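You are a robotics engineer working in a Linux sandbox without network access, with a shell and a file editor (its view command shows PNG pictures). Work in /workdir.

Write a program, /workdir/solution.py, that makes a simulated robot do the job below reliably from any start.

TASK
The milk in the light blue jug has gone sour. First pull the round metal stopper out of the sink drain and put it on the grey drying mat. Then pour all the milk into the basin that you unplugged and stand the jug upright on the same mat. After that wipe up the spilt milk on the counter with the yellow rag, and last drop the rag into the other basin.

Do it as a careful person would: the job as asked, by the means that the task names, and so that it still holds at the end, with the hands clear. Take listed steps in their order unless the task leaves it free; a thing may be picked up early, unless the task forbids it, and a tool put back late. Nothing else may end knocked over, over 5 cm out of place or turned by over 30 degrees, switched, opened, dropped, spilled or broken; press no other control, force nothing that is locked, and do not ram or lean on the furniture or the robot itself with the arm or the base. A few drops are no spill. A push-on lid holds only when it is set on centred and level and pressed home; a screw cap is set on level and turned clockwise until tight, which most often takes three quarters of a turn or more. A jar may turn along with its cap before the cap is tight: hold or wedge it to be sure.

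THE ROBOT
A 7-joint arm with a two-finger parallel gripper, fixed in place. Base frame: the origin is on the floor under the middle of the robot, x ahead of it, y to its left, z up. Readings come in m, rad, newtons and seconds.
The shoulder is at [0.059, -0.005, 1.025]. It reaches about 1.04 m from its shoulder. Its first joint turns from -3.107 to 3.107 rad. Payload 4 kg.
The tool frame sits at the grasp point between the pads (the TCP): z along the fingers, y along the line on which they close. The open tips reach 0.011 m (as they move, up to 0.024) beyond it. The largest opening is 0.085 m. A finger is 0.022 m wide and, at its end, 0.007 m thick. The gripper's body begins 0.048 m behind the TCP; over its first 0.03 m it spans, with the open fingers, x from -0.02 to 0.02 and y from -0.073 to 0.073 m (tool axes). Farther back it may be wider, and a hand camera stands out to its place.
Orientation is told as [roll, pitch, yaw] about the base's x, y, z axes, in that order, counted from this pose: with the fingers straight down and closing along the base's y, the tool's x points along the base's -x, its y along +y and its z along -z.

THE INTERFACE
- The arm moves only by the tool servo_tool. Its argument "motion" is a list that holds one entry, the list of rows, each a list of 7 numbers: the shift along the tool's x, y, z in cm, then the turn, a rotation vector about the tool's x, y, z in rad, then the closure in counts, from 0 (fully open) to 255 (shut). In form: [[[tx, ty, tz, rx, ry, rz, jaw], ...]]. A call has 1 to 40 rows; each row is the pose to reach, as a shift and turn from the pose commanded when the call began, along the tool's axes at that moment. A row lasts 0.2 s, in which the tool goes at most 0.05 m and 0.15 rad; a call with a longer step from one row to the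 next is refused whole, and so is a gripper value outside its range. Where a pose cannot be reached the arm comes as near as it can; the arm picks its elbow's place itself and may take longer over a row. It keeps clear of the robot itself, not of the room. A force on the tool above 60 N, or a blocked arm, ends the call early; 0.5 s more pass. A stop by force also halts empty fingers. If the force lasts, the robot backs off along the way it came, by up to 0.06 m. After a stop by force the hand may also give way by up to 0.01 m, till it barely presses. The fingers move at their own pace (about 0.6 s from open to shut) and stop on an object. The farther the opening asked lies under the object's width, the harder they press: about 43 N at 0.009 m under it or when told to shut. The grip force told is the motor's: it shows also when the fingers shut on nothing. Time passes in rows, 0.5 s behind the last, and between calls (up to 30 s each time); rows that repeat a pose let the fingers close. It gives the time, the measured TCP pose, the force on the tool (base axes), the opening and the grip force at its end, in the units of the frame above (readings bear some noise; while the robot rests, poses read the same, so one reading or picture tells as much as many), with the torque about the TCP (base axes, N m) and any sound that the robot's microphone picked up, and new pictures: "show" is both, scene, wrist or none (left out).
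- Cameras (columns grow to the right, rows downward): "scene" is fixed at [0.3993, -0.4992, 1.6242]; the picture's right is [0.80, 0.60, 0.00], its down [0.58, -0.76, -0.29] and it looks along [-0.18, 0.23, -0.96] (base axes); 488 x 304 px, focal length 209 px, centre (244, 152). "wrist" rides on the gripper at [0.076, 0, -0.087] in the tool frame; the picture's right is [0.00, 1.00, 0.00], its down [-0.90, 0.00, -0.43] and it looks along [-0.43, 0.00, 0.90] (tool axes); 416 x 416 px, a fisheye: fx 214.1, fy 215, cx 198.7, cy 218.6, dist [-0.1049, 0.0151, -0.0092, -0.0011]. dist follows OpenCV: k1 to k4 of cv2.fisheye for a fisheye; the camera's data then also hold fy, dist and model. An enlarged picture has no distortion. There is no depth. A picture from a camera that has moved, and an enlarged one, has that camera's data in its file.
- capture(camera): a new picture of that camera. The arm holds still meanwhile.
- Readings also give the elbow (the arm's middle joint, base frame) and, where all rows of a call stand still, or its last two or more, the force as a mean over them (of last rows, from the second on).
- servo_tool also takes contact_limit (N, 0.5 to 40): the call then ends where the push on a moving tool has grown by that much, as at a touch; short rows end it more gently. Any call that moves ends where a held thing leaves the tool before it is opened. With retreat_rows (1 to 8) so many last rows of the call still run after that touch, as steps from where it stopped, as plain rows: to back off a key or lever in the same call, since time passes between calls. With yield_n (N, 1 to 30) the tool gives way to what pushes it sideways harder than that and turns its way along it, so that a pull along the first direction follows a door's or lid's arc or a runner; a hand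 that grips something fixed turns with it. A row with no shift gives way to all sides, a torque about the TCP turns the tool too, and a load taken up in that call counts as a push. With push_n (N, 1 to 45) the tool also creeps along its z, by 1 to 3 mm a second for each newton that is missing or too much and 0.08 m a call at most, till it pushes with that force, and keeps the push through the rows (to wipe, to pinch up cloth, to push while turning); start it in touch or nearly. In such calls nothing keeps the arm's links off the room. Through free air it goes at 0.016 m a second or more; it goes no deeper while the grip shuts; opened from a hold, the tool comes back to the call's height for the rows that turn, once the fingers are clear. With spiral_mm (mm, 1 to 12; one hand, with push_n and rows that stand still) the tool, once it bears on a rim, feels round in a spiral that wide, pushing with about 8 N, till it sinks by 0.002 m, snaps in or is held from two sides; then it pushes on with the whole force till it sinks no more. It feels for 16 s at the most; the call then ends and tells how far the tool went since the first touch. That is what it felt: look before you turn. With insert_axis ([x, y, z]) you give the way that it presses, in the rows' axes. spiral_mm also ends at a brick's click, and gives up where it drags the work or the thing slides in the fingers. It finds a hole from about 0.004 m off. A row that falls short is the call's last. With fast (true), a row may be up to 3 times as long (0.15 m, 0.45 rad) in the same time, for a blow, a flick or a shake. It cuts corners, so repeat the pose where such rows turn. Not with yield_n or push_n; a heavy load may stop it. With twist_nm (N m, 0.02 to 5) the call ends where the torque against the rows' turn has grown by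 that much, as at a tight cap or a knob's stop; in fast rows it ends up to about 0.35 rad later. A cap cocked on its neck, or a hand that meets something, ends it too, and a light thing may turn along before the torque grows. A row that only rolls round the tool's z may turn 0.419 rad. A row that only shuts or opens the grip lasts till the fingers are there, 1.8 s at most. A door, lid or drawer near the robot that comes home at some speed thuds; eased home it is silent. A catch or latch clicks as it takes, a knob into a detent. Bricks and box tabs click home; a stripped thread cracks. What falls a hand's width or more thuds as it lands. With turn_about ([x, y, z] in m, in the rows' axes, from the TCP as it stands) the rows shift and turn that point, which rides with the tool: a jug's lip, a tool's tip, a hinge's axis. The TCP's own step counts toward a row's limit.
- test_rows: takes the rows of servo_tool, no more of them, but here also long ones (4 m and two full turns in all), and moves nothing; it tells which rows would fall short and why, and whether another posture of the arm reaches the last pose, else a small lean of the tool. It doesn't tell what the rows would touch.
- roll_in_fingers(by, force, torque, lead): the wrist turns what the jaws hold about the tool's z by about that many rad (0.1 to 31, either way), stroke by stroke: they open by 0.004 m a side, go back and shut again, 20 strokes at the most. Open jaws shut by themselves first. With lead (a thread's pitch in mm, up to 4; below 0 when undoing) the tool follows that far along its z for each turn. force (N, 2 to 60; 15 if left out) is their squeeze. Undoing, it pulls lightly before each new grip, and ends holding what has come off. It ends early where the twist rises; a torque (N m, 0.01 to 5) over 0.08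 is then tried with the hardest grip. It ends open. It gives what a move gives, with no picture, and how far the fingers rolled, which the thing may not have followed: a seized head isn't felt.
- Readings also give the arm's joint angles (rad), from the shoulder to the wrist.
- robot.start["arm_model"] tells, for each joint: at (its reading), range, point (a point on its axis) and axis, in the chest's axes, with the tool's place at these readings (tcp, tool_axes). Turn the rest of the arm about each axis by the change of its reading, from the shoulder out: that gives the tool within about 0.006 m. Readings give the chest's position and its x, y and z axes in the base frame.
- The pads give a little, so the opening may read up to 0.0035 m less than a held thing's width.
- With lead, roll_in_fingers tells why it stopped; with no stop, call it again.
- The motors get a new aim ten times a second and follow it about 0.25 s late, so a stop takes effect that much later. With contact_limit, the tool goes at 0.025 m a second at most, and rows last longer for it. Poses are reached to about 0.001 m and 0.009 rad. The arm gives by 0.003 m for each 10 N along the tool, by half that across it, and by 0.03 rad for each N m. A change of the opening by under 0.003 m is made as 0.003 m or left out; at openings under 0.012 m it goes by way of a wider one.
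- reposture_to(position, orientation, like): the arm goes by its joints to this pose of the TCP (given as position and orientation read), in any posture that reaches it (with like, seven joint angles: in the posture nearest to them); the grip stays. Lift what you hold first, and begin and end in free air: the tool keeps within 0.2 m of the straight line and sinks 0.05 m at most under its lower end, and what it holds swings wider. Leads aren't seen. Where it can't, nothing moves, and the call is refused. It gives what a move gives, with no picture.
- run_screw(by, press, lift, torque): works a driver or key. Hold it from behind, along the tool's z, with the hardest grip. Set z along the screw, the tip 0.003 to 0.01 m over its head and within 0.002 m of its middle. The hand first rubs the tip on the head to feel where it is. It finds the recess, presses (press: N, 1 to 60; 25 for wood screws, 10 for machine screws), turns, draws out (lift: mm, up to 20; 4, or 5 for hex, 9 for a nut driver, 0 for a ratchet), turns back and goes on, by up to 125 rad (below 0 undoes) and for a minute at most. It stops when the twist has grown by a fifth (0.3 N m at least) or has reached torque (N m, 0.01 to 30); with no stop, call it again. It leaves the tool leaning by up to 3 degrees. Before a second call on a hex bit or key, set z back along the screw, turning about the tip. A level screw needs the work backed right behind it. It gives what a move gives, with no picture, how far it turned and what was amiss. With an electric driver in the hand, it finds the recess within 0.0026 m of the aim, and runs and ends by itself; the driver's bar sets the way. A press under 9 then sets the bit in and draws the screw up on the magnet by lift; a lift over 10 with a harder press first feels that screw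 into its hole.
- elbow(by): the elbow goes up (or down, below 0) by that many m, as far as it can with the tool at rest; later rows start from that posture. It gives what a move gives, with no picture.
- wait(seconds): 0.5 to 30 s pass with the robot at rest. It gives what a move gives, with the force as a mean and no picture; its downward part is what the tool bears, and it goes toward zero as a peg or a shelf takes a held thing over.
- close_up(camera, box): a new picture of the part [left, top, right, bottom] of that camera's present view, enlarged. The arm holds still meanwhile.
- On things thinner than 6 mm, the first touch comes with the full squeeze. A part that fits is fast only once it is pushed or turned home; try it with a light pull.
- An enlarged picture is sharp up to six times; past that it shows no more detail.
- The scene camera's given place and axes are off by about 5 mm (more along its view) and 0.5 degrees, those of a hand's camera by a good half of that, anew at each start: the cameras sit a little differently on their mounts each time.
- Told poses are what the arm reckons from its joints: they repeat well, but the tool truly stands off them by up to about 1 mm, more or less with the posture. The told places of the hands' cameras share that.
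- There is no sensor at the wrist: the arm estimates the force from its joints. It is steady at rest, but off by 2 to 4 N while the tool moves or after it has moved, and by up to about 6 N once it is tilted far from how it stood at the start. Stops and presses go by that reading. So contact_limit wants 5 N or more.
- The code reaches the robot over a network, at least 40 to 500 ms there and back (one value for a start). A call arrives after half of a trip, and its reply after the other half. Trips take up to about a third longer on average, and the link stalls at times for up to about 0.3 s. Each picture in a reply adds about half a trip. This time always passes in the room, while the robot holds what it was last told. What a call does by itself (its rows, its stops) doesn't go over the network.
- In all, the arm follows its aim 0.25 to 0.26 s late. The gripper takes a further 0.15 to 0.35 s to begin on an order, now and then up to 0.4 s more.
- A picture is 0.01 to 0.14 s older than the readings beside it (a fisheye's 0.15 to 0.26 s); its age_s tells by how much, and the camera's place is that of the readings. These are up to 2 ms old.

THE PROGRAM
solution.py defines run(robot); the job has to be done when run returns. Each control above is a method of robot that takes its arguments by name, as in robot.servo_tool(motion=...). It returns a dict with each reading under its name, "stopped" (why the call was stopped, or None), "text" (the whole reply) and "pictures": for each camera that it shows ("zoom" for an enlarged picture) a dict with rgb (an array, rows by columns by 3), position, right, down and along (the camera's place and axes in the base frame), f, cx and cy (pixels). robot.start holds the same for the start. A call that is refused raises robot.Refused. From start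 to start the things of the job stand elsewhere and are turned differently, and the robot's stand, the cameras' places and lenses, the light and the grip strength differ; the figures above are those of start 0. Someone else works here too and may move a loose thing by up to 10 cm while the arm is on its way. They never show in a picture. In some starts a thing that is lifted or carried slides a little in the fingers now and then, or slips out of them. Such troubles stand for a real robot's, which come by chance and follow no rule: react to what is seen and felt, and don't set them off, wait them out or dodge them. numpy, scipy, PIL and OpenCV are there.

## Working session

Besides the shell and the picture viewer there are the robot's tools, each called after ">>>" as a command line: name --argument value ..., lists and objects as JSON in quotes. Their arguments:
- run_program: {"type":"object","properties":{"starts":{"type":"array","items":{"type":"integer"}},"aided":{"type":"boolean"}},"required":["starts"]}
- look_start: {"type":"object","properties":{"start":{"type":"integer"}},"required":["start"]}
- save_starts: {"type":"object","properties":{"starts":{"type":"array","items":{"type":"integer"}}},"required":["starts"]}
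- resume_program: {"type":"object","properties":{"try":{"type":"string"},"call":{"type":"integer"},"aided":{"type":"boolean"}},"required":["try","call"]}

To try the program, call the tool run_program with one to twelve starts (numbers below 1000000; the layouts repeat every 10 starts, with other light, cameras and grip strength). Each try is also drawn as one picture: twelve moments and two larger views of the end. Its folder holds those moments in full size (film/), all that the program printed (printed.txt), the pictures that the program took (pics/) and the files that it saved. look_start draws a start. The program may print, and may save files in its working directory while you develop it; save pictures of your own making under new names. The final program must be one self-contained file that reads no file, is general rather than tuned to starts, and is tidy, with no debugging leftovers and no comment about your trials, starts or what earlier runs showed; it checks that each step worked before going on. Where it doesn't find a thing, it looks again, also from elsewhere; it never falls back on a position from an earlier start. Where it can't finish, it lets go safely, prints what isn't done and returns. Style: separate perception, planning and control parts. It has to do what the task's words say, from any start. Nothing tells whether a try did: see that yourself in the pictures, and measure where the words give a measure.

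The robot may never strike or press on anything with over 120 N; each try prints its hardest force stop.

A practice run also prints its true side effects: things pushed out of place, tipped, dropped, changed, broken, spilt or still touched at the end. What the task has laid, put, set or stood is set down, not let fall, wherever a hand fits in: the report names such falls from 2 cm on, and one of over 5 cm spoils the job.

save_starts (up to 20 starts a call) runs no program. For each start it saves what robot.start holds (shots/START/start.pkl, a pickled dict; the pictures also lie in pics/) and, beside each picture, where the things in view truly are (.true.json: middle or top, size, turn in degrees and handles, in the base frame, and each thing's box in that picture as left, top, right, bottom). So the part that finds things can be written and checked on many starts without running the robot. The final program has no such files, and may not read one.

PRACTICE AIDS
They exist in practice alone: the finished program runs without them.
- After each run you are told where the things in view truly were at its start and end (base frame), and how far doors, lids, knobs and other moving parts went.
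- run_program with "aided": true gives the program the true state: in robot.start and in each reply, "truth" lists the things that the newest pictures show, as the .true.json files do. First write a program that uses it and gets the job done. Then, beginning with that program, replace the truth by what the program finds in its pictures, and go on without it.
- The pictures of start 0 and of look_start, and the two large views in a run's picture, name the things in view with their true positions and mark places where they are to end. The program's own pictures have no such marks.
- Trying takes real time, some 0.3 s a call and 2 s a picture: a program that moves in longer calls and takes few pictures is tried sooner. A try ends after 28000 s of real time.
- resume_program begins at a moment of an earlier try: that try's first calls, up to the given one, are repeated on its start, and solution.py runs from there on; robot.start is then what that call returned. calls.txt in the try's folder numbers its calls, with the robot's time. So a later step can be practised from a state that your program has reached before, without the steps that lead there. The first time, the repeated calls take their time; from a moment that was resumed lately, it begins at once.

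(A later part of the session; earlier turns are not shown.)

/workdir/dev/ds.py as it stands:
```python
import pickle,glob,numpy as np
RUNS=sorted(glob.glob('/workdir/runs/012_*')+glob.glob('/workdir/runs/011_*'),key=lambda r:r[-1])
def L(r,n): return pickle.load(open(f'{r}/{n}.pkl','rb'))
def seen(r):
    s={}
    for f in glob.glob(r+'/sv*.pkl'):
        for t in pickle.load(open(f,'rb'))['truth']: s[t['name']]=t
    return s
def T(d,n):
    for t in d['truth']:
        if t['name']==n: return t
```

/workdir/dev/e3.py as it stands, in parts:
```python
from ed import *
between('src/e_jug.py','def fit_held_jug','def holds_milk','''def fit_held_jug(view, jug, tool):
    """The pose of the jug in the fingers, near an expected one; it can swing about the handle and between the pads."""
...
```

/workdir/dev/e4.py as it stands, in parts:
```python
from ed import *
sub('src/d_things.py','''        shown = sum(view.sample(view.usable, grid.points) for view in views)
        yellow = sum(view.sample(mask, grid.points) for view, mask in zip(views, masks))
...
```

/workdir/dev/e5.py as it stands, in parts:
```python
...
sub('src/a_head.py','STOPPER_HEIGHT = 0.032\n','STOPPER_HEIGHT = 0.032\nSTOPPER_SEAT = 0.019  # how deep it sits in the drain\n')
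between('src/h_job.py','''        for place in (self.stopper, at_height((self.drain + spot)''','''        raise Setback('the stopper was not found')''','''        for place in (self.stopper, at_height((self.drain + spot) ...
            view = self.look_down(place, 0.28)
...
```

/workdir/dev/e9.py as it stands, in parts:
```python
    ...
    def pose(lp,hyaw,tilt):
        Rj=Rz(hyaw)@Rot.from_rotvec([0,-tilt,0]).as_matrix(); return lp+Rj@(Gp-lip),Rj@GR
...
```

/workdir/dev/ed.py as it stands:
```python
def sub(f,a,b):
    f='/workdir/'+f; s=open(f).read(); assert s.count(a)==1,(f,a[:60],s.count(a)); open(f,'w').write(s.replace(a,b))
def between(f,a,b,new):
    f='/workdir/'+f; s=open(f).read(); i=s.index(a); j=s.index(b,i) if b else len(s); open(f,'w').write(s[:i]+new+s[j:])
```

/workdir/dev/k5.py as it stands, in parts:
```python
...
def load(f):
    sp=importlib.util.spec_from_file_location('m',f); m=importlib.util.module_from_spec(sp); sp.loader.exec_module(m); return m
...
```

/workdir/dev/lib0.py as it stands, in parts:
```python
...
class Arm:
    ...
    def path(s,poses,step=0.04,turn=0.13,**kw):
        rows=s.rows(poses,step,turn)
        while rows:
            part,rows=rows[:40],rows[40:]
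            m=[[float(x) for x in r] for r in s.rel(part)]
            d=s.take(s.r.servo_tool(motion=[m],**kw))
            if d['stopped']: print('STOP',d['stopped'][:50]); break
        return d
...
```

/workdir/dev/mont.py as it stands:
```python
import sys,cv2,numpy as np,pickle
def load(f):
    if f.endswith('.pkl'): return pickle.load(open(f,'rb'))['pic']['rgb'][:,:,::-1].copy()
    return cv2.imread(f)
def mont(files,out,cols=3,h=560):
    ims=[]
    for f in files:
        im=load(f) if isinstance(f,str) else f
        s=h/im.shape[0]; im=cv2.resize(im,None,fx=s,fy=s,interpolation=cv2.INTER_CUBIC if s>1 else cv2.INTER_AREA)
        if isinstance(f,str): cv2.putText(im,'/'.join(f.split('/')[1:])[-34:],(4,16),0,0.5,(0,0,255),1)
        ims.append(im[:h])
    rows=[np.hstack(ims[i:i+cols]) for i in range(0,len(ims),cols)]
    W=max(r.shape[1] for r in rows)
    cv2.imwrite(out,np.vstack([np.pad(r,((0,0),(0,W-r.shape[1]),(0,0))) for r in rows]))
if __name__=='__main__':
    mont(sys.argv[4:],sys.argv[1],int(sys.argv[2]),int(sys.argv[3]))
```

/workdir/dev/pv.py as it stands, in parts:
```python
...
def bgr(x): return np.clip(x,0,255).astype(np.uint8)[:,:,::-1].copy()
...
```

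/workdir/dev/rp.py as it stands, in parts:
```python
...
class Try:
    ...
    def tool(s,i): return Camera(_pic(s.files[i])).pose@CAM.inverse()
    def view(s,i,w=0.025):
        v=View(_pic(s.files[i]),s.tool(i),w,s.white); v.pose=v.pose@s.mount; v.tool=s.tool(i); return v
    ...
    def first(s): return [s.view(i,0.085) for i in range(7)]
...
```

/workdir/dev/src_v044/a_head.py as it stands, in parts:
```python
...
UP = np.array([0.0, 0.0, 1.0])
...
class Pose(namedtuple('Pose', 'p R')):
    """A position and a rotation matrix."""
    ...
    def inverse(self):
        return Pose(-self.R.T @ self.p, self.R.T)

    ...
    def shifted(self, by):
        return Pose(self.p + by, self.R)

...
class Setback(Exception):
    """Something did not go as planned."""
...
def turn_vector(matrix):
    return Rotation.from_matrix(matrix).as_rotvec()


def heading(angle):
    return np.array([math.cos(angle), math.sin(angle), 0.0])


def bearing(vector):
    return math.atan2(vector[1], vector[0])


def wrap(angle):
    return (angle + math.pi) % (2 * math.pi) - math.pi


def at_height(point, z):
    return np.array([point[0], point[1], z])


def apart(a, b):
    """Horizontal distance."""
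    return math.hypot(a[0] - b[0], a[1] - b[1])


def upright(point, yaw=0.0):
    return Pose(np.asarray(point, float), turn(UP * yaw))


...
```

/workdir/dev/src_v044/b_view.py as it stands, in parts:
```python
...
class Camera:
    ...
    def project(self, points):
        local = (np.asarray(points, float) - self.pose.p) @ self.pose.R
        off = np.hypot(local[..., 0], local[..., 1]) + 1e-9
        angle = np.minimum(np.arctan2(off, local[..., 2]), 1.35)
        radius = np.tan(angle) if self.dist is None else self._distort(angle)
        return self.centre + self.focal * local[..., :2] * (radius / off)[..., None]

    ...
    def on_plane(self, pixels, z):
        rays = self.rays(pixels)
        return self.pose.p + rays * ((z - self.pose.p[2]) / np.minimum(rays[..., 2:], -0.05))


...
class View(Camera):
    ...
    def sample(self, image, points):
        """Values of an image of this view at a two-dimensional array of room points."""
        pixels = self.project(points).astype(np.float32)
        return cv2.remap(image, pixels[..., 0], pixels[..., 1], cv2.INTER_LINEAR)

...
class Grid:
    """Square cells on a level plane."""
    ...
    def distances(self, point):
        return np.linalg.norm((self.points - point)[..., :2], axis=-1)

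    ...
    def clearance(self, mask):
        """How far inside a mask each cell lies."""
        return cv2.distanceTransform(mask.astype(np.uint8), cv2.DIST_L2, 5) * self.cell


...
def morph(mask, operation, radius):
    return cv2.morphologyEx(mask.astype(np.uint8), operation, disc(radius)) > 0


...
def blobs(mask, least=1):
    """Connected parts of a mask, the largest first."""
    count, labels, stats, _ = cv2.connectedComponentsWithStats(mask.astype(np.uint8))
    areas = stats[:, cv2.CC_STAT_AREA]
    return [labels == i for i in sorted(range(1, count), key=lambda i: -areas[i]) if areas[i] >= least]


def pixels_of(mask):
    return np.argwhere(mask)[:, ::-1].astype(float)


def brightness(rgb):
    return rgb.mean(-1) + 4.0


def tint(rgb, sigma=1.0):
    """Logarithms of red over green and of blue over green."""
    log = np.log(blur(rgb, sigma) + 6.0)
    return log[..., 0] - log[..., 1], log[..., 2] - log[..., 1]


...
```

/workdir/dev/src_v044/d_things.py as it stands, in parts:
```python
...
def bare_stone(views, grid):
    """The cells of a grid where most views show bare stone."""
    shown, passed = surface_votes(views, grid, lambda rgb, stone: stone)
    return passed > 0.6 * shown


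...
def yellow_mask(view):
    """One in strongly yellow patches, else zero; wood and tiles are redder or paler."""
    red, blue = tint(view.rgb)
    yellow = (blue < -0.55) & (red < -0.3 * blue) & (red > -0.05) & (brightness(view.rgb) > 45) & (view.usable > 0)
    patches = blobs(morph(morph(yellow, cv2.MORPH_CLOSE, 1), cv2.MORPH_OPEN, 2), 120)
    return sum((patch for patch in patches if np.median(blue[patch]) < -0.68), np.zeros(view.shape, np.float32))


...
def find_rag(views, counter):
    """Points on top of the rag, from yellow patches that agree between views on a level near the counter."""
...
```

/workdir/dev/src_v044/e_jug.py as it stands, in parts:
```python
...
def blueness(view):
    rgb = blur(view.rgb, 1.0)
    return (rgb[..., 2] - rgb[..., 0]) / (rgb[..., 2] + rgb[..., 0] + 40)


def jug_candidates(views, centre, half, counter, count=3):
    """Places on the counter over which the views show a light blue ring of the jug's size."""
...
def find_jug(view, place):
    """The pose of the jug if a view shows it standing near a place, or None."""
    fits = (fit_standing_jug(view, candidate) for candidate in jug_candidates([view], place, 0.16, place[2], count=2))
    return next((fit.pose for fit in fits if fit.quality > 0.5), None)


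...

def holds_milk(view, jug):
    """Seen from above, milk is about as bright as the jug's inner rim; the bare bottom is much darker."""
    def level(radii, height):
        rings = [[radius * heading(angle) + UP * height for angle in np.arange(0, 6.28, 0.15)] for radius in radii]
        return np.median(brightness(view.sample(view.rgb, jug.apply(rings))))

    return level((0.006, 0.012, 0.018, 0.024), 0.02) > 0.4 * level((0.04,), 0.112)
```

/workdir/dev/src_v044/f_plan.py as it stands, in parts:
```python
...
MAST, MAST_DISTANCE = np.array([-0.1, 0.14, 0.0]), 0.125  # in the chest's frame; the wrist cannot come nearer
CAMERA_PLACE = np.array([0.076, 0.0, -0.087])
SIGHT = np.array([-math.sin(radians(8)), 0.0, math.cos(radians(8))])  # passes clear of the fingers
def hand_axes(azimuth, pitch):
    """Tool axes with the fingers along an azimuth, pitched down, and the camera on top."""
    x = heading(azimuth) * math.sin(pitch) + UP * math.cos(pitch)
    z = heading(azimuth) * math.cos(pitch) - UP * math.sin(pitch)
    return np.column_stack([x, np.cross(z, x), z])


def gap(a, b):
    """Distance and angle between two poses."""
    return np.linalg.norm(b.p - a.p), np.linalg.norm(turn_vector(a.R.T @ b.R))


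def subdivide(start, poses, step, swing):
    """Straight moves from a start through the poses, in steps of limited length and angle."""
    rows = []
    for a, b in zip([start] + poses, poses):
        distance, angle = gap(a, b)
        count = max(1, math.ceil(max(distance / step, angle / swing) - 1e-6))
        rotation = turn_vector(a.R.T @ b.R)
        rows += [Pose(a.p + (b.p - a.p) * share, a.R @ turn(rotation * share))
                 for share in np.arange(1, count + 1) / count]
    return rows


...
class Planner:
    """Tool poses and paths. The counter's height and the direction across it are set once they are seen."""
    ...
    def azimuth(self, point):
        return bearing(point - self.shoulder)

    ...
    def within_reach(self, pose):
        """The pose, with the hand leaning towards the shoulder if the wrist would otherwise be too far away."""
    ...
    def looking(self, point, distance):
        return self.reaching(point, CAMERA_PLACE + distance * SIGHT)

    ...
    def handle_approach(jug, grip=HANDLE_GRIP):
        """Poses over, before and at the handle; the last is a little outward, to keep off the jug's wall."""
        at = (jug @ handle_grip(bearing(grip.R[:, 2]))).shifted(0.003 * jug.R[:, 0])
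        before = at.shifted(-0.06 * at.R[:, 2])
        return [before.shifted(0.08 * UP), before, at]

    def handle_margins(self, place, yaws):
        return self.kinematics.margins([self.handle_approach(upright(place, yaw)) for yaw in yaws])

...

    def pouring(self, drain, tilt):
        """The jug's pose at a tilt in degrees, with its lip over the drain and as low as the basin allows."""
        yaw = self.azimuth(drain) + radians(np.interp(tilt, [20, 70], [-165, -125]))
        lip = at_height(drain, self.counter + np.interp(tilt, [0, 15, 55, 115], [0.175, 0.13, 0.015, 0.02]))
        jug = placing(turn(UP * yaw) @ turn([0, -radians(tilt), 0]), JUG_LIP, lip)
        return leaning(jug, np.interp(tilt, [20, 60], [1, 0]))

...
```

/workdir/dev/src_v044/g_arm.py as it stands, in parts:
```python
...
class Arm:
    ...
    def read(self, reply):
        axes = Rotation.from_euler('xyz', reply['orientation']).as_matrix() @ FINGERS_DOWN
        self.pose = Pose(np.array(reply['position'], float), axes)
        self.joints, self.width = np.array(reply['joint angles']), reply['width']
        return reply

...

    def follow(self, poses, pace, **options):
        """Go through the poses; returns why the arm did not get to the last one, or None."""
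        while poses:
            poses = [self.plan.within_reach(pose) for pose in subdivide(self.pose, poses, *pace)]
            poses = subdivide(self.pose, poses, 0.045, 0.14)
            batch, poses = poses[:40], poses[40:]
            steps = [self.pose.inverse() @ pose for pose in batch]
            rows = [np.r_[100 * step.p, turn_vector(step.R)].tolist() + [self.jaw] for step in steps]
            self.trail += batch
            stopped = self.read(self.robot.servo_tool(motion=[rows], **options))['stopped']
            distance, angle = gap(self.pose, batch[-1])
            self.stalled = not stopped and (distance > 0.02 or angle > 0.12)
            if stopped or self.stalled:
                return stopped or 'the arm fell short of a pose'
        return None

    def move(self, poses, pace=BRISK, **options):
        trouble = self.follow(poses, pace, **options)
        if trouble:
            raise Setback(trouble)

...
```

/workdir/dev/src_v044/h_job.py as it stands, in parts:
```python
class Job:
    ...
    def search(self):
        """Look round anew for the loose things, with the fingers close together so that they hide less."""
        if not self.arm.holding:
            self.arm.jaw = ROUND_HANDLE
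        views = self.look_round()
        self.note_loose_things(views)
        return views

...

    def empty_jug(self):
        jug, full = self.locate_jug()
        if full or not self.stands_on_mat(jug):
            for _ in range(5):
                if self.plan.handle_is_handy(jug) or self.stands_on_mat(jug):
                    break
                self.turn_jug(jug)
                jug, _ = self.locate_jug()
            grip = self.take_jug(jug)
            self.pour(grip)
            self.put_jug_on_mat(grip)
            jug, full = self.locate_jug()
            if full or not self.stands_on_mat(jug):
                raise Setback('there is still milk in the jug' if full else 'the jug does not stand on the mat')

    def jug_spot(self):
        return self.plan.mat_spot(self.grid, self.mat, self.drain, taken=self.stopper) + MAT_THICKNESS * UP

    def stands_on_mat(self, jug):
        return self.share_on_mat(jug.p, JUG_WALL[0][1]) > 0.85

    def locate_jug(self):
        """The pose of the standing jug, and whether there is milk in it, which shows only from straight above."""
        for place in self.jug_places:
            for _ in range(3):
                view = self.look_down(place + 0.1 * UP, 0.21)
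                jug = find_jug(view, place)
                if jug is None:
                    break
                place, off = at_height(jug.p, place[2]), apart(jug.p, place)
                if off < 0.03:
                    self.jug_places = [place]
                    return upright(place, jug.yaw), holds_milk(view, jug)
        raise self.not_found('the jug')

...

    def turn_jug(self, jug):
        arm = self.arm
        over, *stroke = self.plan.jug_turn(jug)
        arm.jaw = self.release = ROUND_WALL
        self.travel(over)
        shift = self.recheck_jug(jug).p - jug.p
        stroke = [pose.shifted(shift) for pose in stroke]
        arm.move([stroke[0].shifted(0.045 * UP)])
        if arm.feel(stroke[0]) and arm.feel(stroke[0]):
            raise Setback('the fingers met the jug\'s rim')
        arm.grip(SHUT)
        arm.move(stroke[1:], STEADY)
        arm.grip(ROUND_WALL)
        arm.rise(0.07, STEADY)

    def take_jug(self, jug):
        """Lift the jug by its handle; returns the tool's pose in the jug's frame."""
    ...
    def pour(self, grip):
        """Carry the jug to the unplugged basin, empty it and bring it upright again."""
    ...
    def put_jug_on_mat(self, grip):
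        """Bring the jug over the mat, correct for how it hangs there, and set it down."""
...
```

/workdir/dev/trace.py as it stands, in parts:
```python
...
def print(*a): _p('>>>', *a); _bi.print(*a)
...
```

```bash
cd /workdir/dev && cat > w3.py <<'E'
from pv import *
import re,os
st=pickle.load(open('/workdir/shots/9/start.pkl','rb'))
P=Planner(st)
rows=[]
for f in sorted(glob.glob('/workdir/runs/0[12][0-9]_*/log.txt')+glob.glob('/workdir/runs/0[34][0-9]_*/log.txt')):
    run=os.path.basename(os.path.dirname(f))
    if int(run[:3])<16: continue
    L_=open(f).read().split('\n'); 
    for i,l in enumerate(L_):
        if not l.startswith('# turn_jug'): continue
        seg=[]
        for m in L_[i+1:]:
            if m.startswith('#') and not m.startswith('# locate_jug'): break
            seg.append(m)
        fits=[m for m in seg if 'jugfit' in m]; grips=[m for m in seg if m.strip().startswith('grip')]
        if len(fits)<2 or len(grips)<2: continue
        def fit(m):
            x=re.search(r'\[([^\]]*)\] yaw (\S+)',m); return np.array([float(a) for a in x.group(1).split()]),float(x.group(2))
        def pos(m): return np.array(eval(re.search(r'(\[[^\]]*\]) F',m).group(1)))
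        (p0,y0),(p1,y1)=fit(fits[0]),fit(fits[-1]); a,b=pos(grips[0]),pos(grips[1])
        got=np.degrees(wrap(radians(y1-y0))); asked=np.degrees(wrap(bearing(b-p0)-bearing(a-p0)))
        side=np.degrees(wrap(bearing(a-p0)-radians(y0)))
        g=float(re.search(r' g (\S+)',grips[0]).group(1)); w=float(re.search(r' w (\S+)',grips[0]).group(1))
        rows.append((int(run.split('start')[1])%10,run,asked,got,side,g,w,(p1-p0)[:2]*1000,np.degrees(P.azimuth(p1))-y1))
for r in sorted(rows,key=lambda r:(r[0],r[1])): print('%d %-16s asked %5.0f lag %5.1f side %4.0f g %.0f w %.4f'%(r[0],r[1],r[2],(r[2]-r[3])*np.sign(r[2]),r[4],r[5],r[6]),r[7].round(0),'off %.0f'%(r[8]%360))
E
python w3.py | tail -100
```

```text
0 018_start30      asked  -101 lag   9.8 side -131 g 29 w 0.0073 [1. 4.] off 105
0 018_start30      asked   -61 lag  10.1 side  -79 g 28 w 0.0076 [-1.  8.] off 157
0 019_start40      asked  -101 lag  10.4 side -132 g 23 w 0.0076 [1. 5.] off 104
0 019_start40      asked   -59 lag   7.8 side  -81 g 22 w 0.0084 [-3. 10.] off 156
0 020_start40      asked  -101 lag  10.3 side -131 g 22 w 0.0076 [1. 6.] off 105
0 020_start40      asked   -59 lag   7.8 side  -79 g 22 w 0.0080 [-3. 10.] off 157
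0 021_start40      asked   -98 lag   7.2 side -133 g 22 w 0.0076 [1. 4.] off 104
0 021_start40      asked   -58 lag   5.8 side  -81 g 22 w 0.0080 [-2.  9.] off 157
0 023_start50      asked   -97 lag   0.9 side -134 g 25 w 0.0060 [ 2. -1.] off 109
0 023_start50      asked   -54 lag   2.8 side  -82 g 25 w 0.0068 [2. 4.] off 159
1 017_start31      asked   -71 lag  -4.4 side -105 g 43 w 0.0072 [-3. -2.] off 146
1 018_start31      asked   -82 lag  -5.3 side -106 g 43 w 0.0077 [2. 0.] off 157
1 019_start41      asked   -80 lag   2.1 side -105 g 29 w 0.0076 [1. 2.] off 150
1 020_start41      asked   -82 lag   3.9 side -103 g 29 w 0.0076 [0. 2.] off 150
1 023_start51      asked   -83 lag   4.6 side -103 g 32 w 0.0072 [-1.  4.] off 150
2 017_start32      asked   -91 lag  -2.5 side -102 g 37 w 0.0076 [-1.  2.] off 157
2 019_start42      asked  -100 lag   6.4 side -100 g 23 w 0.0073 [2. 2.] off 159
2 020_start42      asked   -99 lag   4.1 side -101 g 23 w 0.0073 [0. 1.] off 160
2 021_start42      asked   -99 lag   7.4 side -100 g 24 w 0.0073 [1. 5.] off 158
2 023_start52      asked  -101 lag  -3.9 side -102 g 36 w 0.0079 [-1. -1.] off 169
2 038_start90212   asked   -91 lag   0.7 side -102 g 20 w 0.0075 [-1.  1.] off 156
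3 017_start33      asked   -82 lag  -1.2 side -102 g 26 w 0.0080 [-1.  0.] off 147
3 019_start43      asked   -87 lag   1.9 side -102 g 26 w 0.0075 [3. 6.] off 150
3 020_start43      asked   -87 lag   2.2 side -102 g 26 w 0.0075 [3. 5.] off 150
3 023_start53      asked   -88 lag   1.9 side -104 g 42 w 0.0063 [-1.  2.] off 150
4 017_start34      asked    59 lag   3.1 side  -40 g 22 w 0.0082 [-7. -3.] off 157
4 019_start44      asked    56 lag   6.0 side  -41 g 33 w 0.0076 [-6. -3.] off 162
4 023_start54      asked    56 lag   7.9 side  -40 g 24 w 0.0079 [-5. -3.] off 164
5 017_start35      asked    72 lag   0.2 side  -63 g 38 w 0.0120 [-7. -8.] off 144
5 018_start35      asked    60 lag  -3.7 side  -40 g 38 w 0.0115 [-3. -6.] off 153
5 019_start45      asked    63 lag   0.3 side  -40 g 22 w 0.0112 [-5. -6.] off 154
5 021_start45      asked    61 lag  -1.0 side  -39 g 22 w 0.0112 [-5. -5.] off 154
5 022_start45      asked    64 lag   1.0 side  -41 g 22 w 0.0108 [-5. -7.] off 154
5 023_start55      asked    61 lag  -2.0 side  -40 g 39 w 0.0112 [-7. -5.] off 154
6 017_start36      asked   118 lag  -2.9 side   59 g 28 w 0.0088 [-1. -0.] off 222
6 017_start36      asked    58 lag   4.1 side  -40 g 30 w 0.0076 [-6. -2.] off 169
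6 017_start36      asked     6 lag   3.4 side  -62 g 29 w 0.0084 [-4.  1.] off 165
6 017_start36      asked     0 lag   2.1 side  -61 g 30 w 0.0088 [-4.  2.] off 166
6 017_start36      asked     2 lag   2.3 side  -62 g 30 w 0.0088 [-4.  1.] off 165
6 018_start36      asked   -62 lag   5.5 side  134 g 30 w 0.0068 [1. 7.] off 39
6 018_start36      asked  -123 lag   8.2 side -118 g 29 w 0.0084 [1. 1.] off 155
6 019_start46      asked   -60 lag   1.1 side  133 g 28 w 0.0068 [-0.  3.] off 41
6 019_start46      asked  -121 lag   0.9 side -120 g 27 w 0.0088 [-0. -2.] off 161
6 022_start46      asked   -58 lag  -0.8 side  133 g 28 w 0.0068 [-2.  3.] off 41
6 022_start46      asked  -118 lag   0.5 side -118 g 27 w 0.0084 [-2. -4.] off 160
6 023_start56      asked   -56 lag  -3.5 side  132 g 41 w 0.0061 [-5.  3.] off 42
6 023_start56      asked  -121 lag   3.6 side -118 g 41 w 0.0079 [-0.  1.] off 161
6 038_start56      asked   116 lag   1.8 side   58 g 40 w 0.0083 [-2. -2.] off 229
6 038_start56      asked    64 lag  12.4 side  -42 g 41 w 0.0076 [-5. -4.] off 177
6 038_start56      asked    11 lag   8.7 side  -43 g 41 w 0.0072 [-4. -2.] off 174
8 017_start38      asked    57 lag  -2.7 side  -40 g 35 w 0.0075 [-6. -6.] off 142
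8 018_start38      asked   102 lag  -8.1 side   41 g 34 w 0.0085 [-5. -3.] off 209
8 018_start38      asked    52 lag  -4.0 side  -39 g 34 w 0.0082 [-5. -1.] off 153
8 019_start48      asked   109 lag   2.1 side   40 g 34 w 0.0080 [-3. -6.] off 212
8 019_start48      asked    59 lag   3.5 side  -40 g 33 w 0.0084 [-2. -6.] off 156
8 020_start48      asked   107 lag   0.4 side   40 g 34 w 0.0080 [-3. -6.] off 211
8 020_start48      asked    58 lag   4.3 side  -39 g 33 w 0.0084 [-2. -6.] off 158
8 023_start58      asked   107 lag  -4.6 side   41 g 37 w 0.0085 [-0. -5.] off 206
8 023_start58      asked    50 lag  -2.1 side  -40 g 37 w 0.0080 [ 1. -3.] off 154
9 017_start39      asked   -87 lag  -1.6 side  134 g 22 w 0.0076 [-1.  2.] off 67
9 017_start39      asked   -88 lag   1.8 side -104 g 23 w 0.0080 [-1.  2.] off 151
9 018_start39      asked   -86 lag  -1.2 side  133 g 22 w 0.0080 [ 4. -1.] off 66
9 018_start39      asked   -88 lag   0.4 side -106 g 23 w 0.0080 [1. 1.] off 150
9 019_start49      asked   -88 lag   1.0 side  134 g 22 w 0.0067 [2. 2.] off 66
9 019_start49      asked   -89 lag   2.9 side -104 g 21 w 0.0077 [-0.  2.] off 149
9 021_start49      asked   -89 lag   0.7 side  134 g 22 w 0.0067 [1. 1.] off 67
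9 021_start49      asked   -90 lag   4.2 side -103 g 21 w 0.0077 [1. 3.] off 150
9 023_start59      asked   -90 lag   1.2 side  134 g 27 w 0.0067 [6. 2.] off 67
9 023_start59      asked   -86 lag  -0.8 side -106 g 27 w 0.0077 [3. 3.] off 150
9 038_start59      asked   -87 lag   2.0 side  134 g 27 w 0.0065 [5. 2.] off 64
9 038_start59      asked   -82 lag  -0.6 side -103 g 27 w 0.0077 [2. 4.] off 145
9 042_start59      asked   -86 lag   0.5 side  134 g 27 w 0.0067 [6. 1.] off 64
9 042_start59      asked   -86 lag   1.8 side -106 g 27 w 0.0077 [3. 4.] off 145
9 042_start59      asked    -8 lag  -2.4 side  -62 g 27 w 0.0084 [-1. -1.] off 156
9 046_start802269  asked   120 lag   4.2 side   58 g 33 w 0.0081 [ 1. -2.] off 223
9 046_start802269  asked    69 lag  12.8 side  -42 g 33 w 0.0081 [-0. -8.] off 166
9 046_start802269  asked     8 lag   7.2 side  -60 g 33 w 0.0081 [-2. -4.] off 165
9 046_start802269  asked     8 lag   6.1 side  -61 g 32 w 0.0081 [-2. -3.] off 164
```

View /workdir/v/a.png

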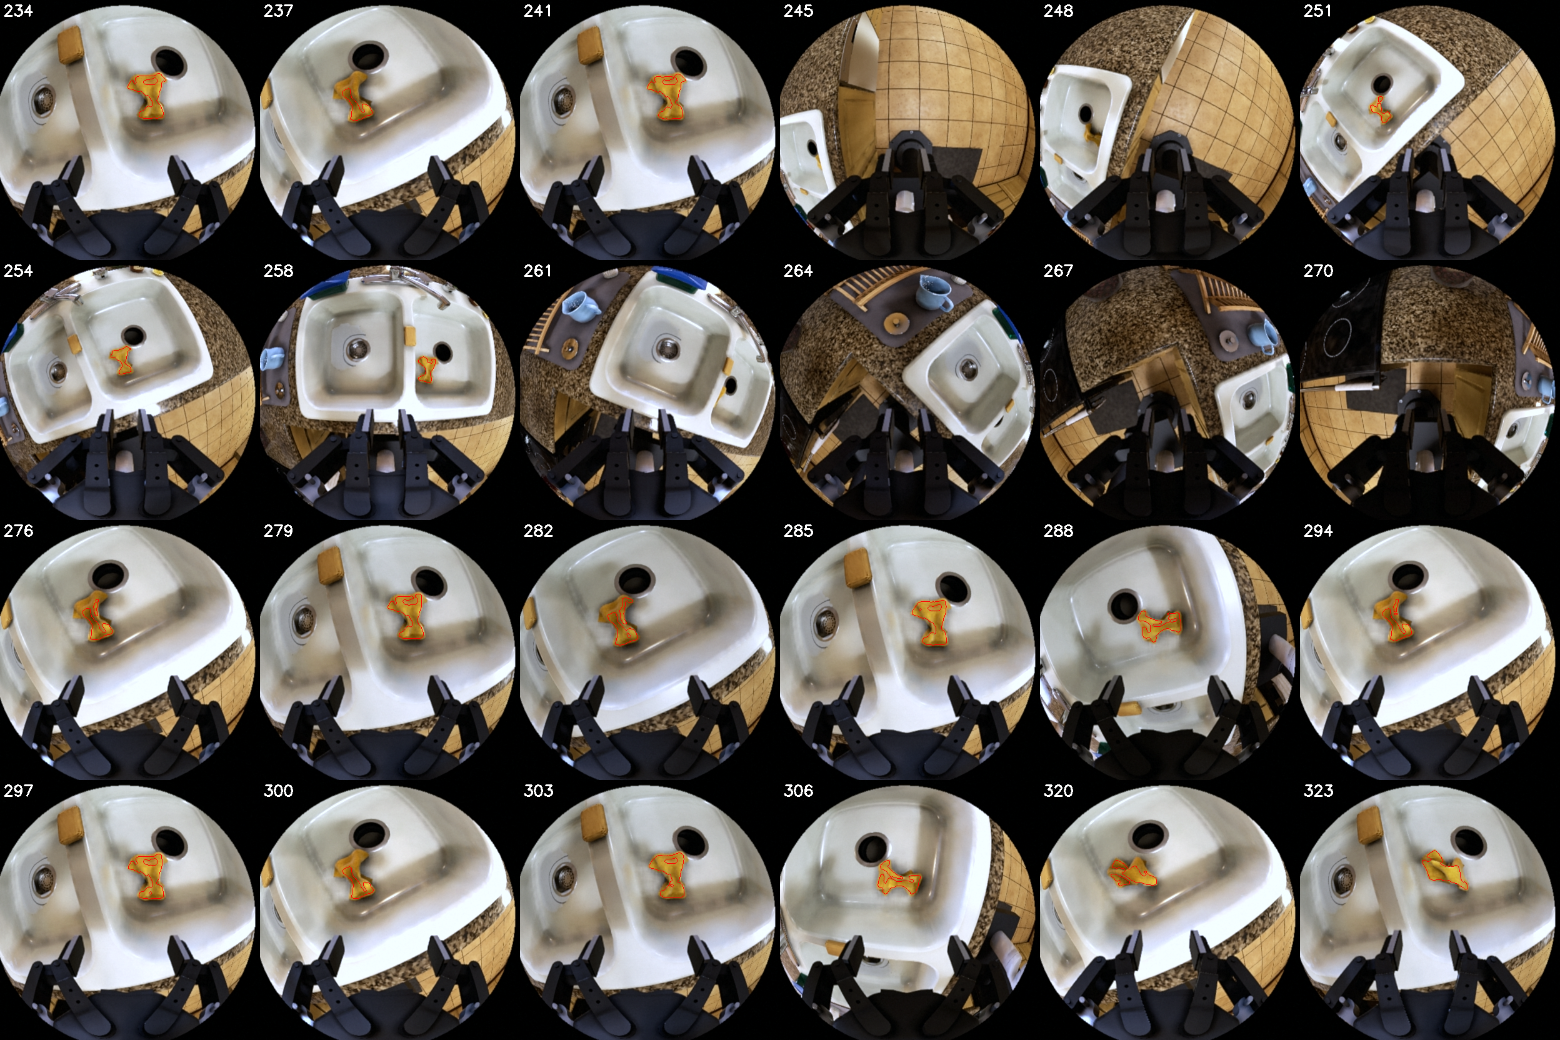

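```bash
cd /workdir/dev && cat > w4.py <<'E'
from rp import *
from multiprocessing import Pool
def f(r):
    try: t=Try(r)
    except Exception as e: return r,str(e)
    out=''
    n=len(t.files)
    vs=[t.view(i,0.05) for i in (n-2,n-1)]
    for v in vs:
        red,blue=tint(v.rgb)
        loose=(blue<-0.55)&(red<-0.7*blue)&(red>-0.05)&(brightness(v.rgb)>30)&(v.usable>0)
        bl=blobs(morph(loose,cv2.MORPH_OPEN,2),150)
        def place(b): return v.on_plane(pixels_of(b).mean(0),t.other[2])
        bl2=[b for b in bl if apart(place(b),t.other)<0.16]
        if not bl2: out+=' none';continue
        b=bl2[0]; q=red[b]/-blue[b]
        out+=' | rag n %4d share %.2f ratio %s blue %.2f'%(b.sum(),yellow_mask(v)[b].mean(),np.percentile(q,[20,50,80]).round(2),np.median(blue[b]))
    inward=np.cross(t.drain-t.other,UP); inward*=np.sign(inward@(t.drain-t.shoulder))/np.linalg.norm(inward)
    lo=at_height((t.drain+t.other)/2+0.025*inward,0.95); v=vs[1]; red,blue=tint(v.rgb); g=Grid(lo,0.008,0.002).points
    out+=' || loofah ratio %.2f blue %.2f'%(np.median(v.sample(red,g)/-v.sample(blue,g)),np.median(v.sample(blue,g)))
    rg=find_rag(vs,t.counter)
    out+=' area %s'%(None if rg is None else round(len(rg)*0.64))
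    return r,out
R=[os.path.basename(r) for p in ('023','024','025','044','045') for r in sorted(glob.glob('/workdir/runs/%s_*'%p))]
R=[r for r in R if 'All steps' in open('/workdir/runs/%s/printed.txt'%r).read()]
with Pool(os.cpu_count()) as p:
    for r,o in p.imap(f,R): print('%-16s'%r,o,flush=True)
E
nproc; time python w4.py
```

```text
2
023_start50       | rag n 3254 share 0.90 ratio [0.19 0.23 0.27] blue -1.10 | rag n 3378 share 0.87 ratio [0.2  0.24 0.28] blue -1.05 || loofah ratio 0.39 blue -0.56 area 79
023_start51       | rag n 3308 share 0.78 ratio [0.21 0.25 0.3 ] blue -1.12 | rag n 3395 share 0.91 ratio [0.17 0.21 0.26] blue -1.03 || loofah ratio 0.46 blue -0.70 area 67
023_start52       | rag n 3128 share 0.75 ratio [0.19 0.24 0.3 ] blue -1.02 | rag n 3219 share 0.91 ratio [0.18 0.23 0.28] blue -0.99 || loofah ratio 0.35 blue -0.55 area 65
023_start53       | rag n 3350 share 0.65 ratio [0.23 0.26 0.32] blue -1.13 | rag n 3334 share 0.83 ratio [0.21 0.25 0.29] blue -1.04 || loofah ratio 0.38 blue -0.57 area 52
023_start54       | rag n 3104 share 0.67 ratio [0.25 0.28 0.32] blue -1.08 | rag n 3214 share 0.83 ratio [0.21 0.25 0.29] blue -1.03 || loofah ratio 0.38 blue -0.54 area 54
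023_start55       | rag n 2931 share 0.69 ratio [0.24 0.26 0.32] blue -1.05 | rag n 2895 share 0.79 ratio [0.22 0.25 0.3 ] blue -1.01 || loofah ratio 0.48 blue -0.78 area 45
023_start56       | rag n 3546 share 0.84 ratio [0.2  0.24 0.29] blue -1.12 | rag n 3566 share 0.92 ratio [0.2  0.23 0.26] blue -1.09 || loofah ratio 0.39 blue -0.57 area 83
023_start57       | rag n 3396 share 0.84 ratio [0.18 0.22 0.29] blue -1.04 | rag n 3480 share 0.92 ratio [0.18 0.21 0.26] blue -1.02 || loofah ratio 0.31 blue -0.54 area 80
023_start58       | rag n 3656 share 0.66 ratio [0.25 0.28 0.32] blue -1.11 | rag n 3566 share 0.81 ratio [0.21 0.25 0.3 ] blue -1.02 || loofah ratio 0.49 blue -0.73 area 53
023_start59       | rag n 3233 share 0.84 ratio [0.2  0.24 0.29] blue -1.02 | rag n 3336 share 0.94 ratio [0.19 0.23 0.26] blue -1.06 || loofah ratio 0.36 blue -0.57 area 86
024_start60       | rag n 3155 share 0.87 ratio [0.21 0.25 0.29] blue -1.04 | rag n 3290 share 0.83 ratio [0.2  0.24 0.29] blue -1.07 || loofah ratio 0.40 blue -0.56 area 68
024_start61       | rag n 3259 share 0.75 ratio [0.23 0.26 0.31] blue -1.16 | rag n 3231 share 0.86 ratio [0.19 0.24 0.28] blue -1.01 || loofah ratio 0.46 blue -0.68 area 66
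024_start62       | rag n 3292 share 0.91 ratio [0.22 0.24 0.27] blue -1.12 | rag n 3333 share 0.90 ratio [0.2  0.23 0.27] blue -1.08 || loofah ratio 0.39 blue -0.56 area 76
024_start63       | rag n 3550 share 0.81 ratio [0.21 0.25 0.3 ] blue -1.11 | rag n 3458 share 0.90 ratio [0.18 0.22 0.26] blue -1.01 || loofah ratio 0.34 blue -0.53 area 74
024_start64       | rag n 3299 share 0.63 ratio [0.24 0.26 0.32] blue -1.17 | rag n 3510 share 0.89 ratio [0.21 0.25 0.28] blue -1.06 || loofah ratio 0.39 blue -0.56 area 55
024_start65       | rag n 3116 share 0.79 ratio [0.22 0.25 0.29] blue -1.10 | rag n 3002 share 0.87 ratio [0.2  0.23 0.27] blue -1.03 || loofah ratio 0.47 blue -0.69 area 60
024_start66       | rag n 3024 share 0.84 ratio [0.19 0.22 0.28] blue -1.13 | rag n 3258 share 0.82 ratio [0.18 0.21 0.29] blue -1.05 || loofah ratio 0.39 blue -0.59 area 65
024_start67       | rag n 3281 share 0.86 ratio [0.18 0.22 0.28] blue -1.06 | rag n 3477 share 0.92 ratio [0.17 0.2  0.26] blue -1.01 || loofah ratio 0.35 blue -0.54 area 76
024_start68       | rag n 3261 share 0.59 ratio [0.25 0.28 0.34] blue -1.14 | rag n 3538 share 0.92 ratio [0.21 0.24 0.27] blue -1.10 || loofah ratio 0.50 blue -0.71 area 39
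024_start69       | rag n 3432 share 0.91 ratio [0.18 0.21 0.26] blue -1.09 | rag n 3585 share 0.90 ratio [0.18 0.19 0.26] blue -1.07 || loofah ratio 0.39 blue -0.56 area 81
025_start155533   | rag n 3595 share 0.77 ratio [0.21 0.25 0.31] blue -1.15 | rag n 3631 share 0.91 ratio [0.2  0.23 0.27] blue -1.09 || loofah ratio 0.37 blue -0.58 area 68
025_start271834   | rag n 3140 share 0.65 ratio [0.23 0.27 0.32] blue -1.07 | rag n 3278 share 0.83 ratio [0.2  0.25 0.29] blue -1.00 || loofah ratio 0.37 blue -0.56 area 52
025_start333905   | rag n 3568 share 0.84 ratio [0.17 0.22 0.28] blue -1.13 | rag n 3559 share 0.93 ratio [0.16 0.18 0.24] blue -1.09 || loofah ratio 0.48 blue -0.76 area 80
025_start420646   | rag n 3733 share 0.89 ratio [0.16 0.19 0.26] blue -1.04 | rag n 3742 share 0.96 ratio [0.14 0.16 0.22] blue -1.02 || loofah ratio 0.29 blue -0.53 area 92
025_start48271    | rag n 3191 share 0.63 ratio [0.23 0.26 0.33] blue -1.21 | rag n 3205 share 0.81 ratio [0.2  0.24 0.3 ] blue -1.04 || loofah ratio 0.48 blue -0.69 area 45
025_start518977   | rag n 3720 share 0.72 ratio [0.24 0.26 0.32] blue -1.09 | rag n 3791 share 0.78 ratio [0.23 0.26 0.3 ] blue -1.09 || loofah ratio 0.41 blue -0.55 area 65
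025_start687128   | rag n 3350 share 0.71 ratio [0.24 0.27 0.32] blue -1.13 | rag n 3292 share 0.86 ratio [0.18 0.23 0.27] blue -1.03 || loofah ratio 0.45 blue -0.81 area 56
025_start7310     | rag n 3326 share 0.77 ratio [0.21 0.25 0.3 ] blue -1.05 | rag n 3546 share 0.83 ratio [0.21 0.25 0.29] blue -1.04 || loofah ratio 0.39 blue -0.56 area 64
025_start90212    | rag n 3261 share 0.75 ratio [0.23 0.26 0.3 ] blue -1.06 | rag n 3307 share 0.81 ratio [0.21 0.26 0.29] blue -1.04 || loofah ratio 0.40 blue -0.56 area 58
025_start940359   | rag n 2818 share 0.78 ratio [0.2  0.25 0.3 ] blue -1.06 | rag n 2785 share 0.80 ratio [0.21 0.24 0.3 ] blue -1.09 || loofah ratio 0.38 blue -0.57 area 54
044_start104730   | rag n 2737 share 0.92 ratio [0.19 0.22 0.26] blue -1.11 | rag n 2927 share 0.83 ratio [0.19 0.23 0.28] blue -1.06 || loofah ratio 0.37 blue -0.57 area 63
044_start215841   | rag n 3056 share 0.40 ratio [0.26 0.29 0.35] blue -1.03 | rag n 3000 share 0.77 ratio [0.21 0.25 0.3 ] blue -0.98 || loofah ratio 0.49 blue -0.72 area 24
044_start326952   | rag n 3662 share 0.87 ratio [0.19 0.23 0.28] blue -1.08 | rag n 3859 share 0.91 ratio [0.18 0.21 0.26] blue -1.06 || loofah ratio 0.37 blue -0.56 area 95
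044_start437063   | rag n 3313 share 0.88 ratio [0.2  0.24 0.27] blue -1.12 | rag n 3421 share 0.93 ratio [0.17 0.2  0.25] blue -1.03 || loofah ratio 0.34 blue -0.54 area 77
044_start548174   | rag n 3342 share 0.69 ratio [0.24 0.27 0.32] blue -1.12 | rag n 3513 share 0.84 ratio [0.21 0.24 0.29] blue -1.06 || loofah ratio 0.39 blue -0.56 area 59
044_start659285   | rag n 3249 share 0.74 ratio [0.23 0.26 0.32] blue -1.10 | rag n 3286 share 0.86 ratio [0.21 0.25 0.28] blue -1.06 || loofah ratio 0.50 blue -0.75 area 55
044_start760396   | rag n 2901 share 0.80 ratio [0.2  0.23 0.29] blue -1.05 | rag n 3075 share 0.84 ratio [0.18 0.21 0.28] blue -0.97 || loofah ratio 0.37 blue -0.54 area 58
044_start871407   | rag n 3585 share 0.78 ratio [0.21 0.24 0.29] blue -1.14 | rag n 3623 share 0.86 ratio [0.21 0.24 0.28] blue -1.14 || loofah ratio 0.40 blue -0.57 area 74
044_start93629    | rag n 3017 share 0.83 ratio [0.21 0.24 0.29] blue -1.06 | rag n 3077 share 0.82 ratio [0.21 0.24 0.29] blue -1.07 || loofah ratio 0.39 blue -0.57 area 63
044_start982518   | rag n 3348 share 0.68 ratio [0.24 0.27 0.33] blue -1.19 | rag n 3418 share 0.89 ratio [0.2  0.23 0.28] blue -1.08 || loofah ratio 0.49 blue -0.76 area 50
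045_start157714   | rag n 3155 share 0.75 ratio [0.23 0.26 0.31] blue -1.09 | rag n 3065 share 0.87 ratio [0.19 0.23 0.28] blue -1.01 || loofah ratio 0.39 blue -0.55 area 63
045_start268825   | rag n 2855 share 0.75 ratio [0.24 0.26 0.31] blue -1.09 | rag n 2923 share 0.75 ratio [0.21 0.24 0.31] blue -1.07 || loofah ratio 0.48 blue -0.77 area 53
045_start379936   | rag n 2880 share 0.79 ratio [0.23 0.25 0.3 ] blue -1.12 | rag n 3167 share 0.82 ratio [0.22 0.24 0.29] blue -1.06 || loofah ratio 0.41 blue -0.56 area 56
045_start480047   | rag n 3434 share 0.85 ratio [0.19 0.23 0.29] blue -1.11 | rag n 3626 share 0.92 ratio [0.18 0.21 0.26] blue -1.08 || loofah ratio 0.38 blue -0.57 area 79
045_start591158   | rag n 3477 share 0.56 ratio [0.24 0.28 0.35] blue -1.15 | rag n 3517 share 0.74 ratio [0.22 0.26 0.31] blue -1.07 || loofah ratio 0.47 blue -0.77 area 45
045_start613370   | rag n 3031 share 0.77 ratio [0.2  0.25 0.3 ] blue -1.06 | rag n 3115 share 0.77 ratio [0.21 0.25 0.3 ] blue -1.06 || loofah ratio 0.40 blue -0.58 area 65
045_start724481   | rag n 2449 share 0.59 ratio [0.25 0.28 0.33] blue -1.09 | rag n 2409 share 0.82 ratio [0.21 0.25 0.29] blue -0.98 || loofah ratio 0.49 blue -0.72 area 39
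045_start835592   | rag n 3354 share 0.81 ratio [0.22 0.25 0.29] blue -1.06 | rag n 3677 share 0.91 ratio [0.21 0.24 0.28] blue -1.08 || loofah ratio 0.38 blue -0.55 area 73
045_start946603   | rag n 3501 share 0.69 ratio [0.23 0.26 0.32] blue -1.12 | rag n 3621 share 0.90 ratio [0.19 0.23 0.27] blue -1.05 || loofah ratio 0.35 blue -0.54 area 67
real	0m43.354s
user	1m19.225s
sys	0m2.746s
```

```bash
cd /workdir/dev && cat > w5.py <<'E'
from ed import *
sub('src/d_things.py','''    yellow = (blue < -0.55) & (red < -0.3 * blue) & (red > -0.05) & (brightness(view.rgb) > 45) & (view.usable > 0)
''','''    reddest = -blue * np.interp(blue, [-1.05, -0.85], [0.37, 0.3])  # shaded folds are deeper and redder
    yellow = (blue < -0.55) & (red < reddest) & (red > -0.05) & (brightness(view.rgb) > 45) & (view.usable > 0)
''')
sub('src/e_jug.py','''def holds_milk(view, jug):''','''def free_places(view, jug):
    """Places near a standing jug, seen from above, that have only bare stone or the jug itself round them."""
    grid = Grid(jug.p, 0.2, 0.004)
    itself = morph(view.sample(blueness(view), grid.points) > 0.03, cv2.MORPH_DILATE, 0.016 / grid.cell)
    itself = (itself & (grid.distances(jug.p) < 0.13)) | (grid.distances(jug.p) < 0.08)
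    free = morph(bare_stone([view], grid) | itself, cv2.MORPH_CLOSE, 0.012 / grid.cell)
    roomy = (grid.clearance(free) > 0.07) & (grid.distances(jug.p) < 0.11)
    return grid.points[::5, ::5][roomy[::5, ::5]]


def holds_milk(view, jug):''')
between('src/f_plan.py','    def handle_margins(','    def pouring(','''    def handy_jug(self, jug, places):
        """A pose in which the arm has room to take the jug's handle, or None if the jug stands well enough.

        The handle points roughly back at the robot. The jug goes to one of the other places only if room is short.
        """
        goals = [upright(place, self.azimuth(place) - radians(angle))
                 for place in (jug.p, *places) for angle in (165, 160, 170, 155, 175, 150, 145)]
        present, *margins = self.kinematics.margins([self.handle_approach(pose) for pose in [jug] + goals])
        slides = np.array([apart(goal.p, jug.p) for goal in goals])
        goal = goals[np.argmax(np.minimum(margins, np.where(slides > 0, 0.24, 0.3)) - 1.2 * slides)]
        distance, angle = gap(jug, goal)
        return None if (distance < 0.01 and angle < radians(5)) or (angle < radians(20) and present > 0.18) else goal

    def jug_turn(self, jug, goal):
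        """A stroke that takes the jug by its wall, slides it to a goal and turns it to that, or part way."""
        def stroke(side, facing, lean, amount, count):
            angles = jug.yaw + side + np.linspace(0, amount, count)
            poses = [Pose(place + 0.106 * UP + 0.038 * heading(angle), hand_axes(angle + facing, math.pi / 2 - lean))
                     for place, angle in zip(np.linspace(jug.p, goal.p, count), angles)]
            return [poses[0].shifted(0.06 * UP)] + poses

        open_side = bearing(-heading(self.azimuth(jug.p)) - heading(self.inward))
        sides = np.radians([-135, -120, -100, -80, -60, -40, 40, 60, 80, 100, 120, 135])
        pinches = list(itertools.product(sides, np.radians([-90, 90]), np.radians([0, 15, 30, 45])))
        whole = wrap(goal.yaw - jug.yaw)
        whole += np.clip(0.7 * whole, -PINCH_PLAY, PINCH_PLAY)
        for amount in whole * np.array([1, 0.66, 0.5, 0.33, 0.2]):
            margins = self.kinematics.margins([stroke(*pinch, amount, 4) for pinch in pinches])
            options = []
            for (side, facing, lean), margin in zip(pinches, margins):
                off = np.abs(wrap(jug.yaw + side + np.linspace(0, amount, 5) - open_side)).max()
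                if off < radians(78) and margin >= 0.12:
                    options.append((1.3 * lean + off / 2 + 0.3 * facing - 3 * min(margin, 0.35), side, facing, lean))
            if options:
                count = 2 + int(max(abs(amount) / 0.08, apart(jug.p, goal.p) / 0.004))
                return stroke(*min(options)[1:], amount, count)
        raise Setback('the arm cannot turn the jug where it stands')

''')
sub('src/f_plan.py','''CAMERA_PLACE = ''','''PINCH_PLAY = radians(4)  # how far the jug lags when it is turned by its wall
CAMERA_PLACE = ''')
sub('src/f_plan.py','''def subdivide(''','''def progress(here, poses):
    """How many of the poses lie behind a tool that stands close to one of them; zero if it is close to none."""
    close = np.all(np.array([gap(here, pose) for pose in poses]) <= [0.02, 0.12], axis=1)
    return max(np.flatnonzero(close) + 1, default=0)


def subdivide(''')
between('src/g_arm.py','    def follow(','    def move(','''    def follow(self, poses, pace, **options):
        """Go through the poses, two of which may be missed narrowly; returns what kept the arm from it, or None."""
        misses = 0
        while poses:
            poses = [self.plan.within_reach(pose) for pose in subdivide(self.pose, poses, *pace)]
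            poses = subdivide(self.pose, poses, 0.045, 0.14)
            batch = poses[:40]
            steps = [self.pose.inverse() @ pose for pose in batch]
            rows = [np.r_[100 * step.p, turn_vector(step.R)].tolist() + [self.jaw] for step in steps]
            self.trail += batch
            stopped = self.read(self.robot.servo_tool(motion=[rows], **options))['stopped']
            done = progress(self.pose, batch)
            misses += done < len(batch)
            self.stalled = not stopped and (done == 0 or misses > 2)
            if stopped or self.stalled:
                return stopped or 'the arm fell short of a pose'
            poses = poses[done:]
        return None

''')
between('src/h_job.py','    def empty_jug(','    def jug_spot(','''    def empty_jug(self):
        jug, full, places = self.locate_jug()
        if full or not self.stands_on_mat(jug):
            for _ in range(5):
                goal = self.plan.handy_jug(jug, places)
                if goal is None or self.stands_on_mat(jug):
                    break
                self.turn_jug(jug, goal)
                jug, _, places = self.locate_jug()
            grip = self.take_jug(jug)
            self.pour(grip)
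            self.put_jug_on_mat(grip)
            jug, full, _ = self.locate_jug()
            if full or not self.stands_on_mat(jug):
                raise Setback('there is still milk in the jug' if full else 'the jug does not stand on the mat')

''')
sub('src/h_job.py','''"""The pose of the standing jug, and whether there is milk in it, which shows only from straight above."""''','''"""The standing jug's pose, whether it holds milk, and the free places round it, all from straight above."""''')
sub('src/h_job.py','''                    return upright(place, jug.yaw), holds_milk(view, jug)
''','''                    standing = upright(place, jug.yaw)
                    return standing, holds_milk(view, jug), free_places(view, standing)
''')
sub('src/h_job.py','''    def turn_jug(self, jug):
        arm = self.arm
        over, *stroke = self.plan.jug_turn(jug)''','''    def turn_jug(self, jug, goal):
        arm = self.arm
        over, *stroke = self.plan.jug_turn(jug, goal)''')
E
python w5.py && cat > w6.py <<'E'
from rp import *
from multiprocessing import Pool
def f(r):
    t=Try(r); n=int(r.split('start')[1])%10
    st=pickle.load(open('/workdir/shots/%d/start.pkl'%n,'rb'))
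    P=Planner(st); P.counter=t.counter
    across=np.cross(t.drain-t.other,UP); P.inward=bearing(across*np.dot(across,t.drain-P.shoulder))
    c=jug_candidates(t.first(),t.shoulder,0.85,t.counter)[0]
    want=P.looking(c+0.1*UP,0.21)
    i=min(range(9,18),key=lambda i:gap(t.tool(i),want)[0]); v=t.view(i,0.05)
    j=find_jug(v,c); j=upright(at_height(j.p,t.counter),j.yaw)
    t0=time.time(); pl=free_places(v,j); g=P.handy_jug(j,pl); dt=time.time()-t0
    im=bgr(v.rgb*1.2)
    for p in pl: cv2.circle(im,tuple(int(a) for a in v.project(p)),2,(0,255,0),-1)
    o='%-16s r %.3f free %d %.2fs'%(r,apart(j.p,P.shoulder),len(pl),dt)
    if g is not None:
        cv2.circle(im,tuple(int(a) for a in v.project(g.p)),4,(0,0,255),-1)
        o+=' shift %s off %.0f margin %.2f'%((g.p-j.p)[:2],np.degrees(wrap(P.azimuth(g.p)-g.yaw)),P.kinematics.margins([P.handle_approach(g)])[0])
        s=P.jug_turn(j,g); o+=' rows %d'%len(s)
    return o,cv2.resize(im[:330,40:370],(300,300))
R=sorted([os.path.basename(r) for p in ('044','045') for r in glob.glob('/workdir/runs/%s_*'%p)],key=lambda r:(r[:3],r[-1]))
with Pool(2) as p: res=p.map(f,R)
for o,_ in res: print(o)
cv2.imwrite('/workdir/v/a.png',np.vstack([np.hstack([x[1] for x in res[i:i+5]]) for i in range(0,20,5)]))
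E
python w6.py
```

```text
044_start104730  r 0.456 free 59 0.47s shift [0. 0.] off 160 margin 0.31 rows 25
044_start215841  r 0.581 free 58 0.42s
044_start326952  r 0.498 free 57 0.48s
044_start437063  r 0.614 free 65 0.50s
044_start548174  r 0.510 free 71 0.53s shift [0. 0.] off 160 margin 0.33 rows 15
044_start659285  r 0.714 free 58 0.46s shift [0. 0.] off 150 margin 0.38 rows 18
044_start760396  r 0.380 free 66 0.33s shift [0.06 0.02] off 160 margin 0.25 rows 18
044_start871407  r 0.509 free 55 0.25s shift [0. 0.] off 150 margin 0.28 rows 5
044_start982518  r 0.651 free 44 0.21s shift [0. 0.] off 150 margin 0.37 rows 27
044_start93629   r 0.431 free 49 0.24s shift [0.02 0.04] off 155 margin 0.24 rows 14
045_start613370  r 0.462 free 58 0.27s shift [0. 0.] off 160 margin 0.30 rows 15
045_start724481  r 0.580 free 56 0.25s shift [0. 0.] off 150 margin 0.33 rows 20
045_start835592  r 0.498 free 51 0.22s
045_start946603  r 0.612 free 66 0.29s shift [0. 0.] off 150 margin 0.38 rows 22
045_start157714  r 0.510 free 71 0.34s shift [0. 0.] off 160 margin 0.33 rows 15
045_start268825  r 0.715 free 58 0.24s shift [0. 0.] off 150 margin 0.38 rows 18
045_start379936  r 0.385 free 66 0.28s shift [0.04 0.04] off 160 margin 0.24 rows 18
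045_start480047  r 0.514 free 68 0.28s shift [0. 0.] off 150 margin 0.31 rows 5
045_start591158  r 0.644 free 41 0.36s
045_start802269  r 0.437 free 59 0.54s shift [0.02 0.02] off 155 margin 0.23 rows 16
```

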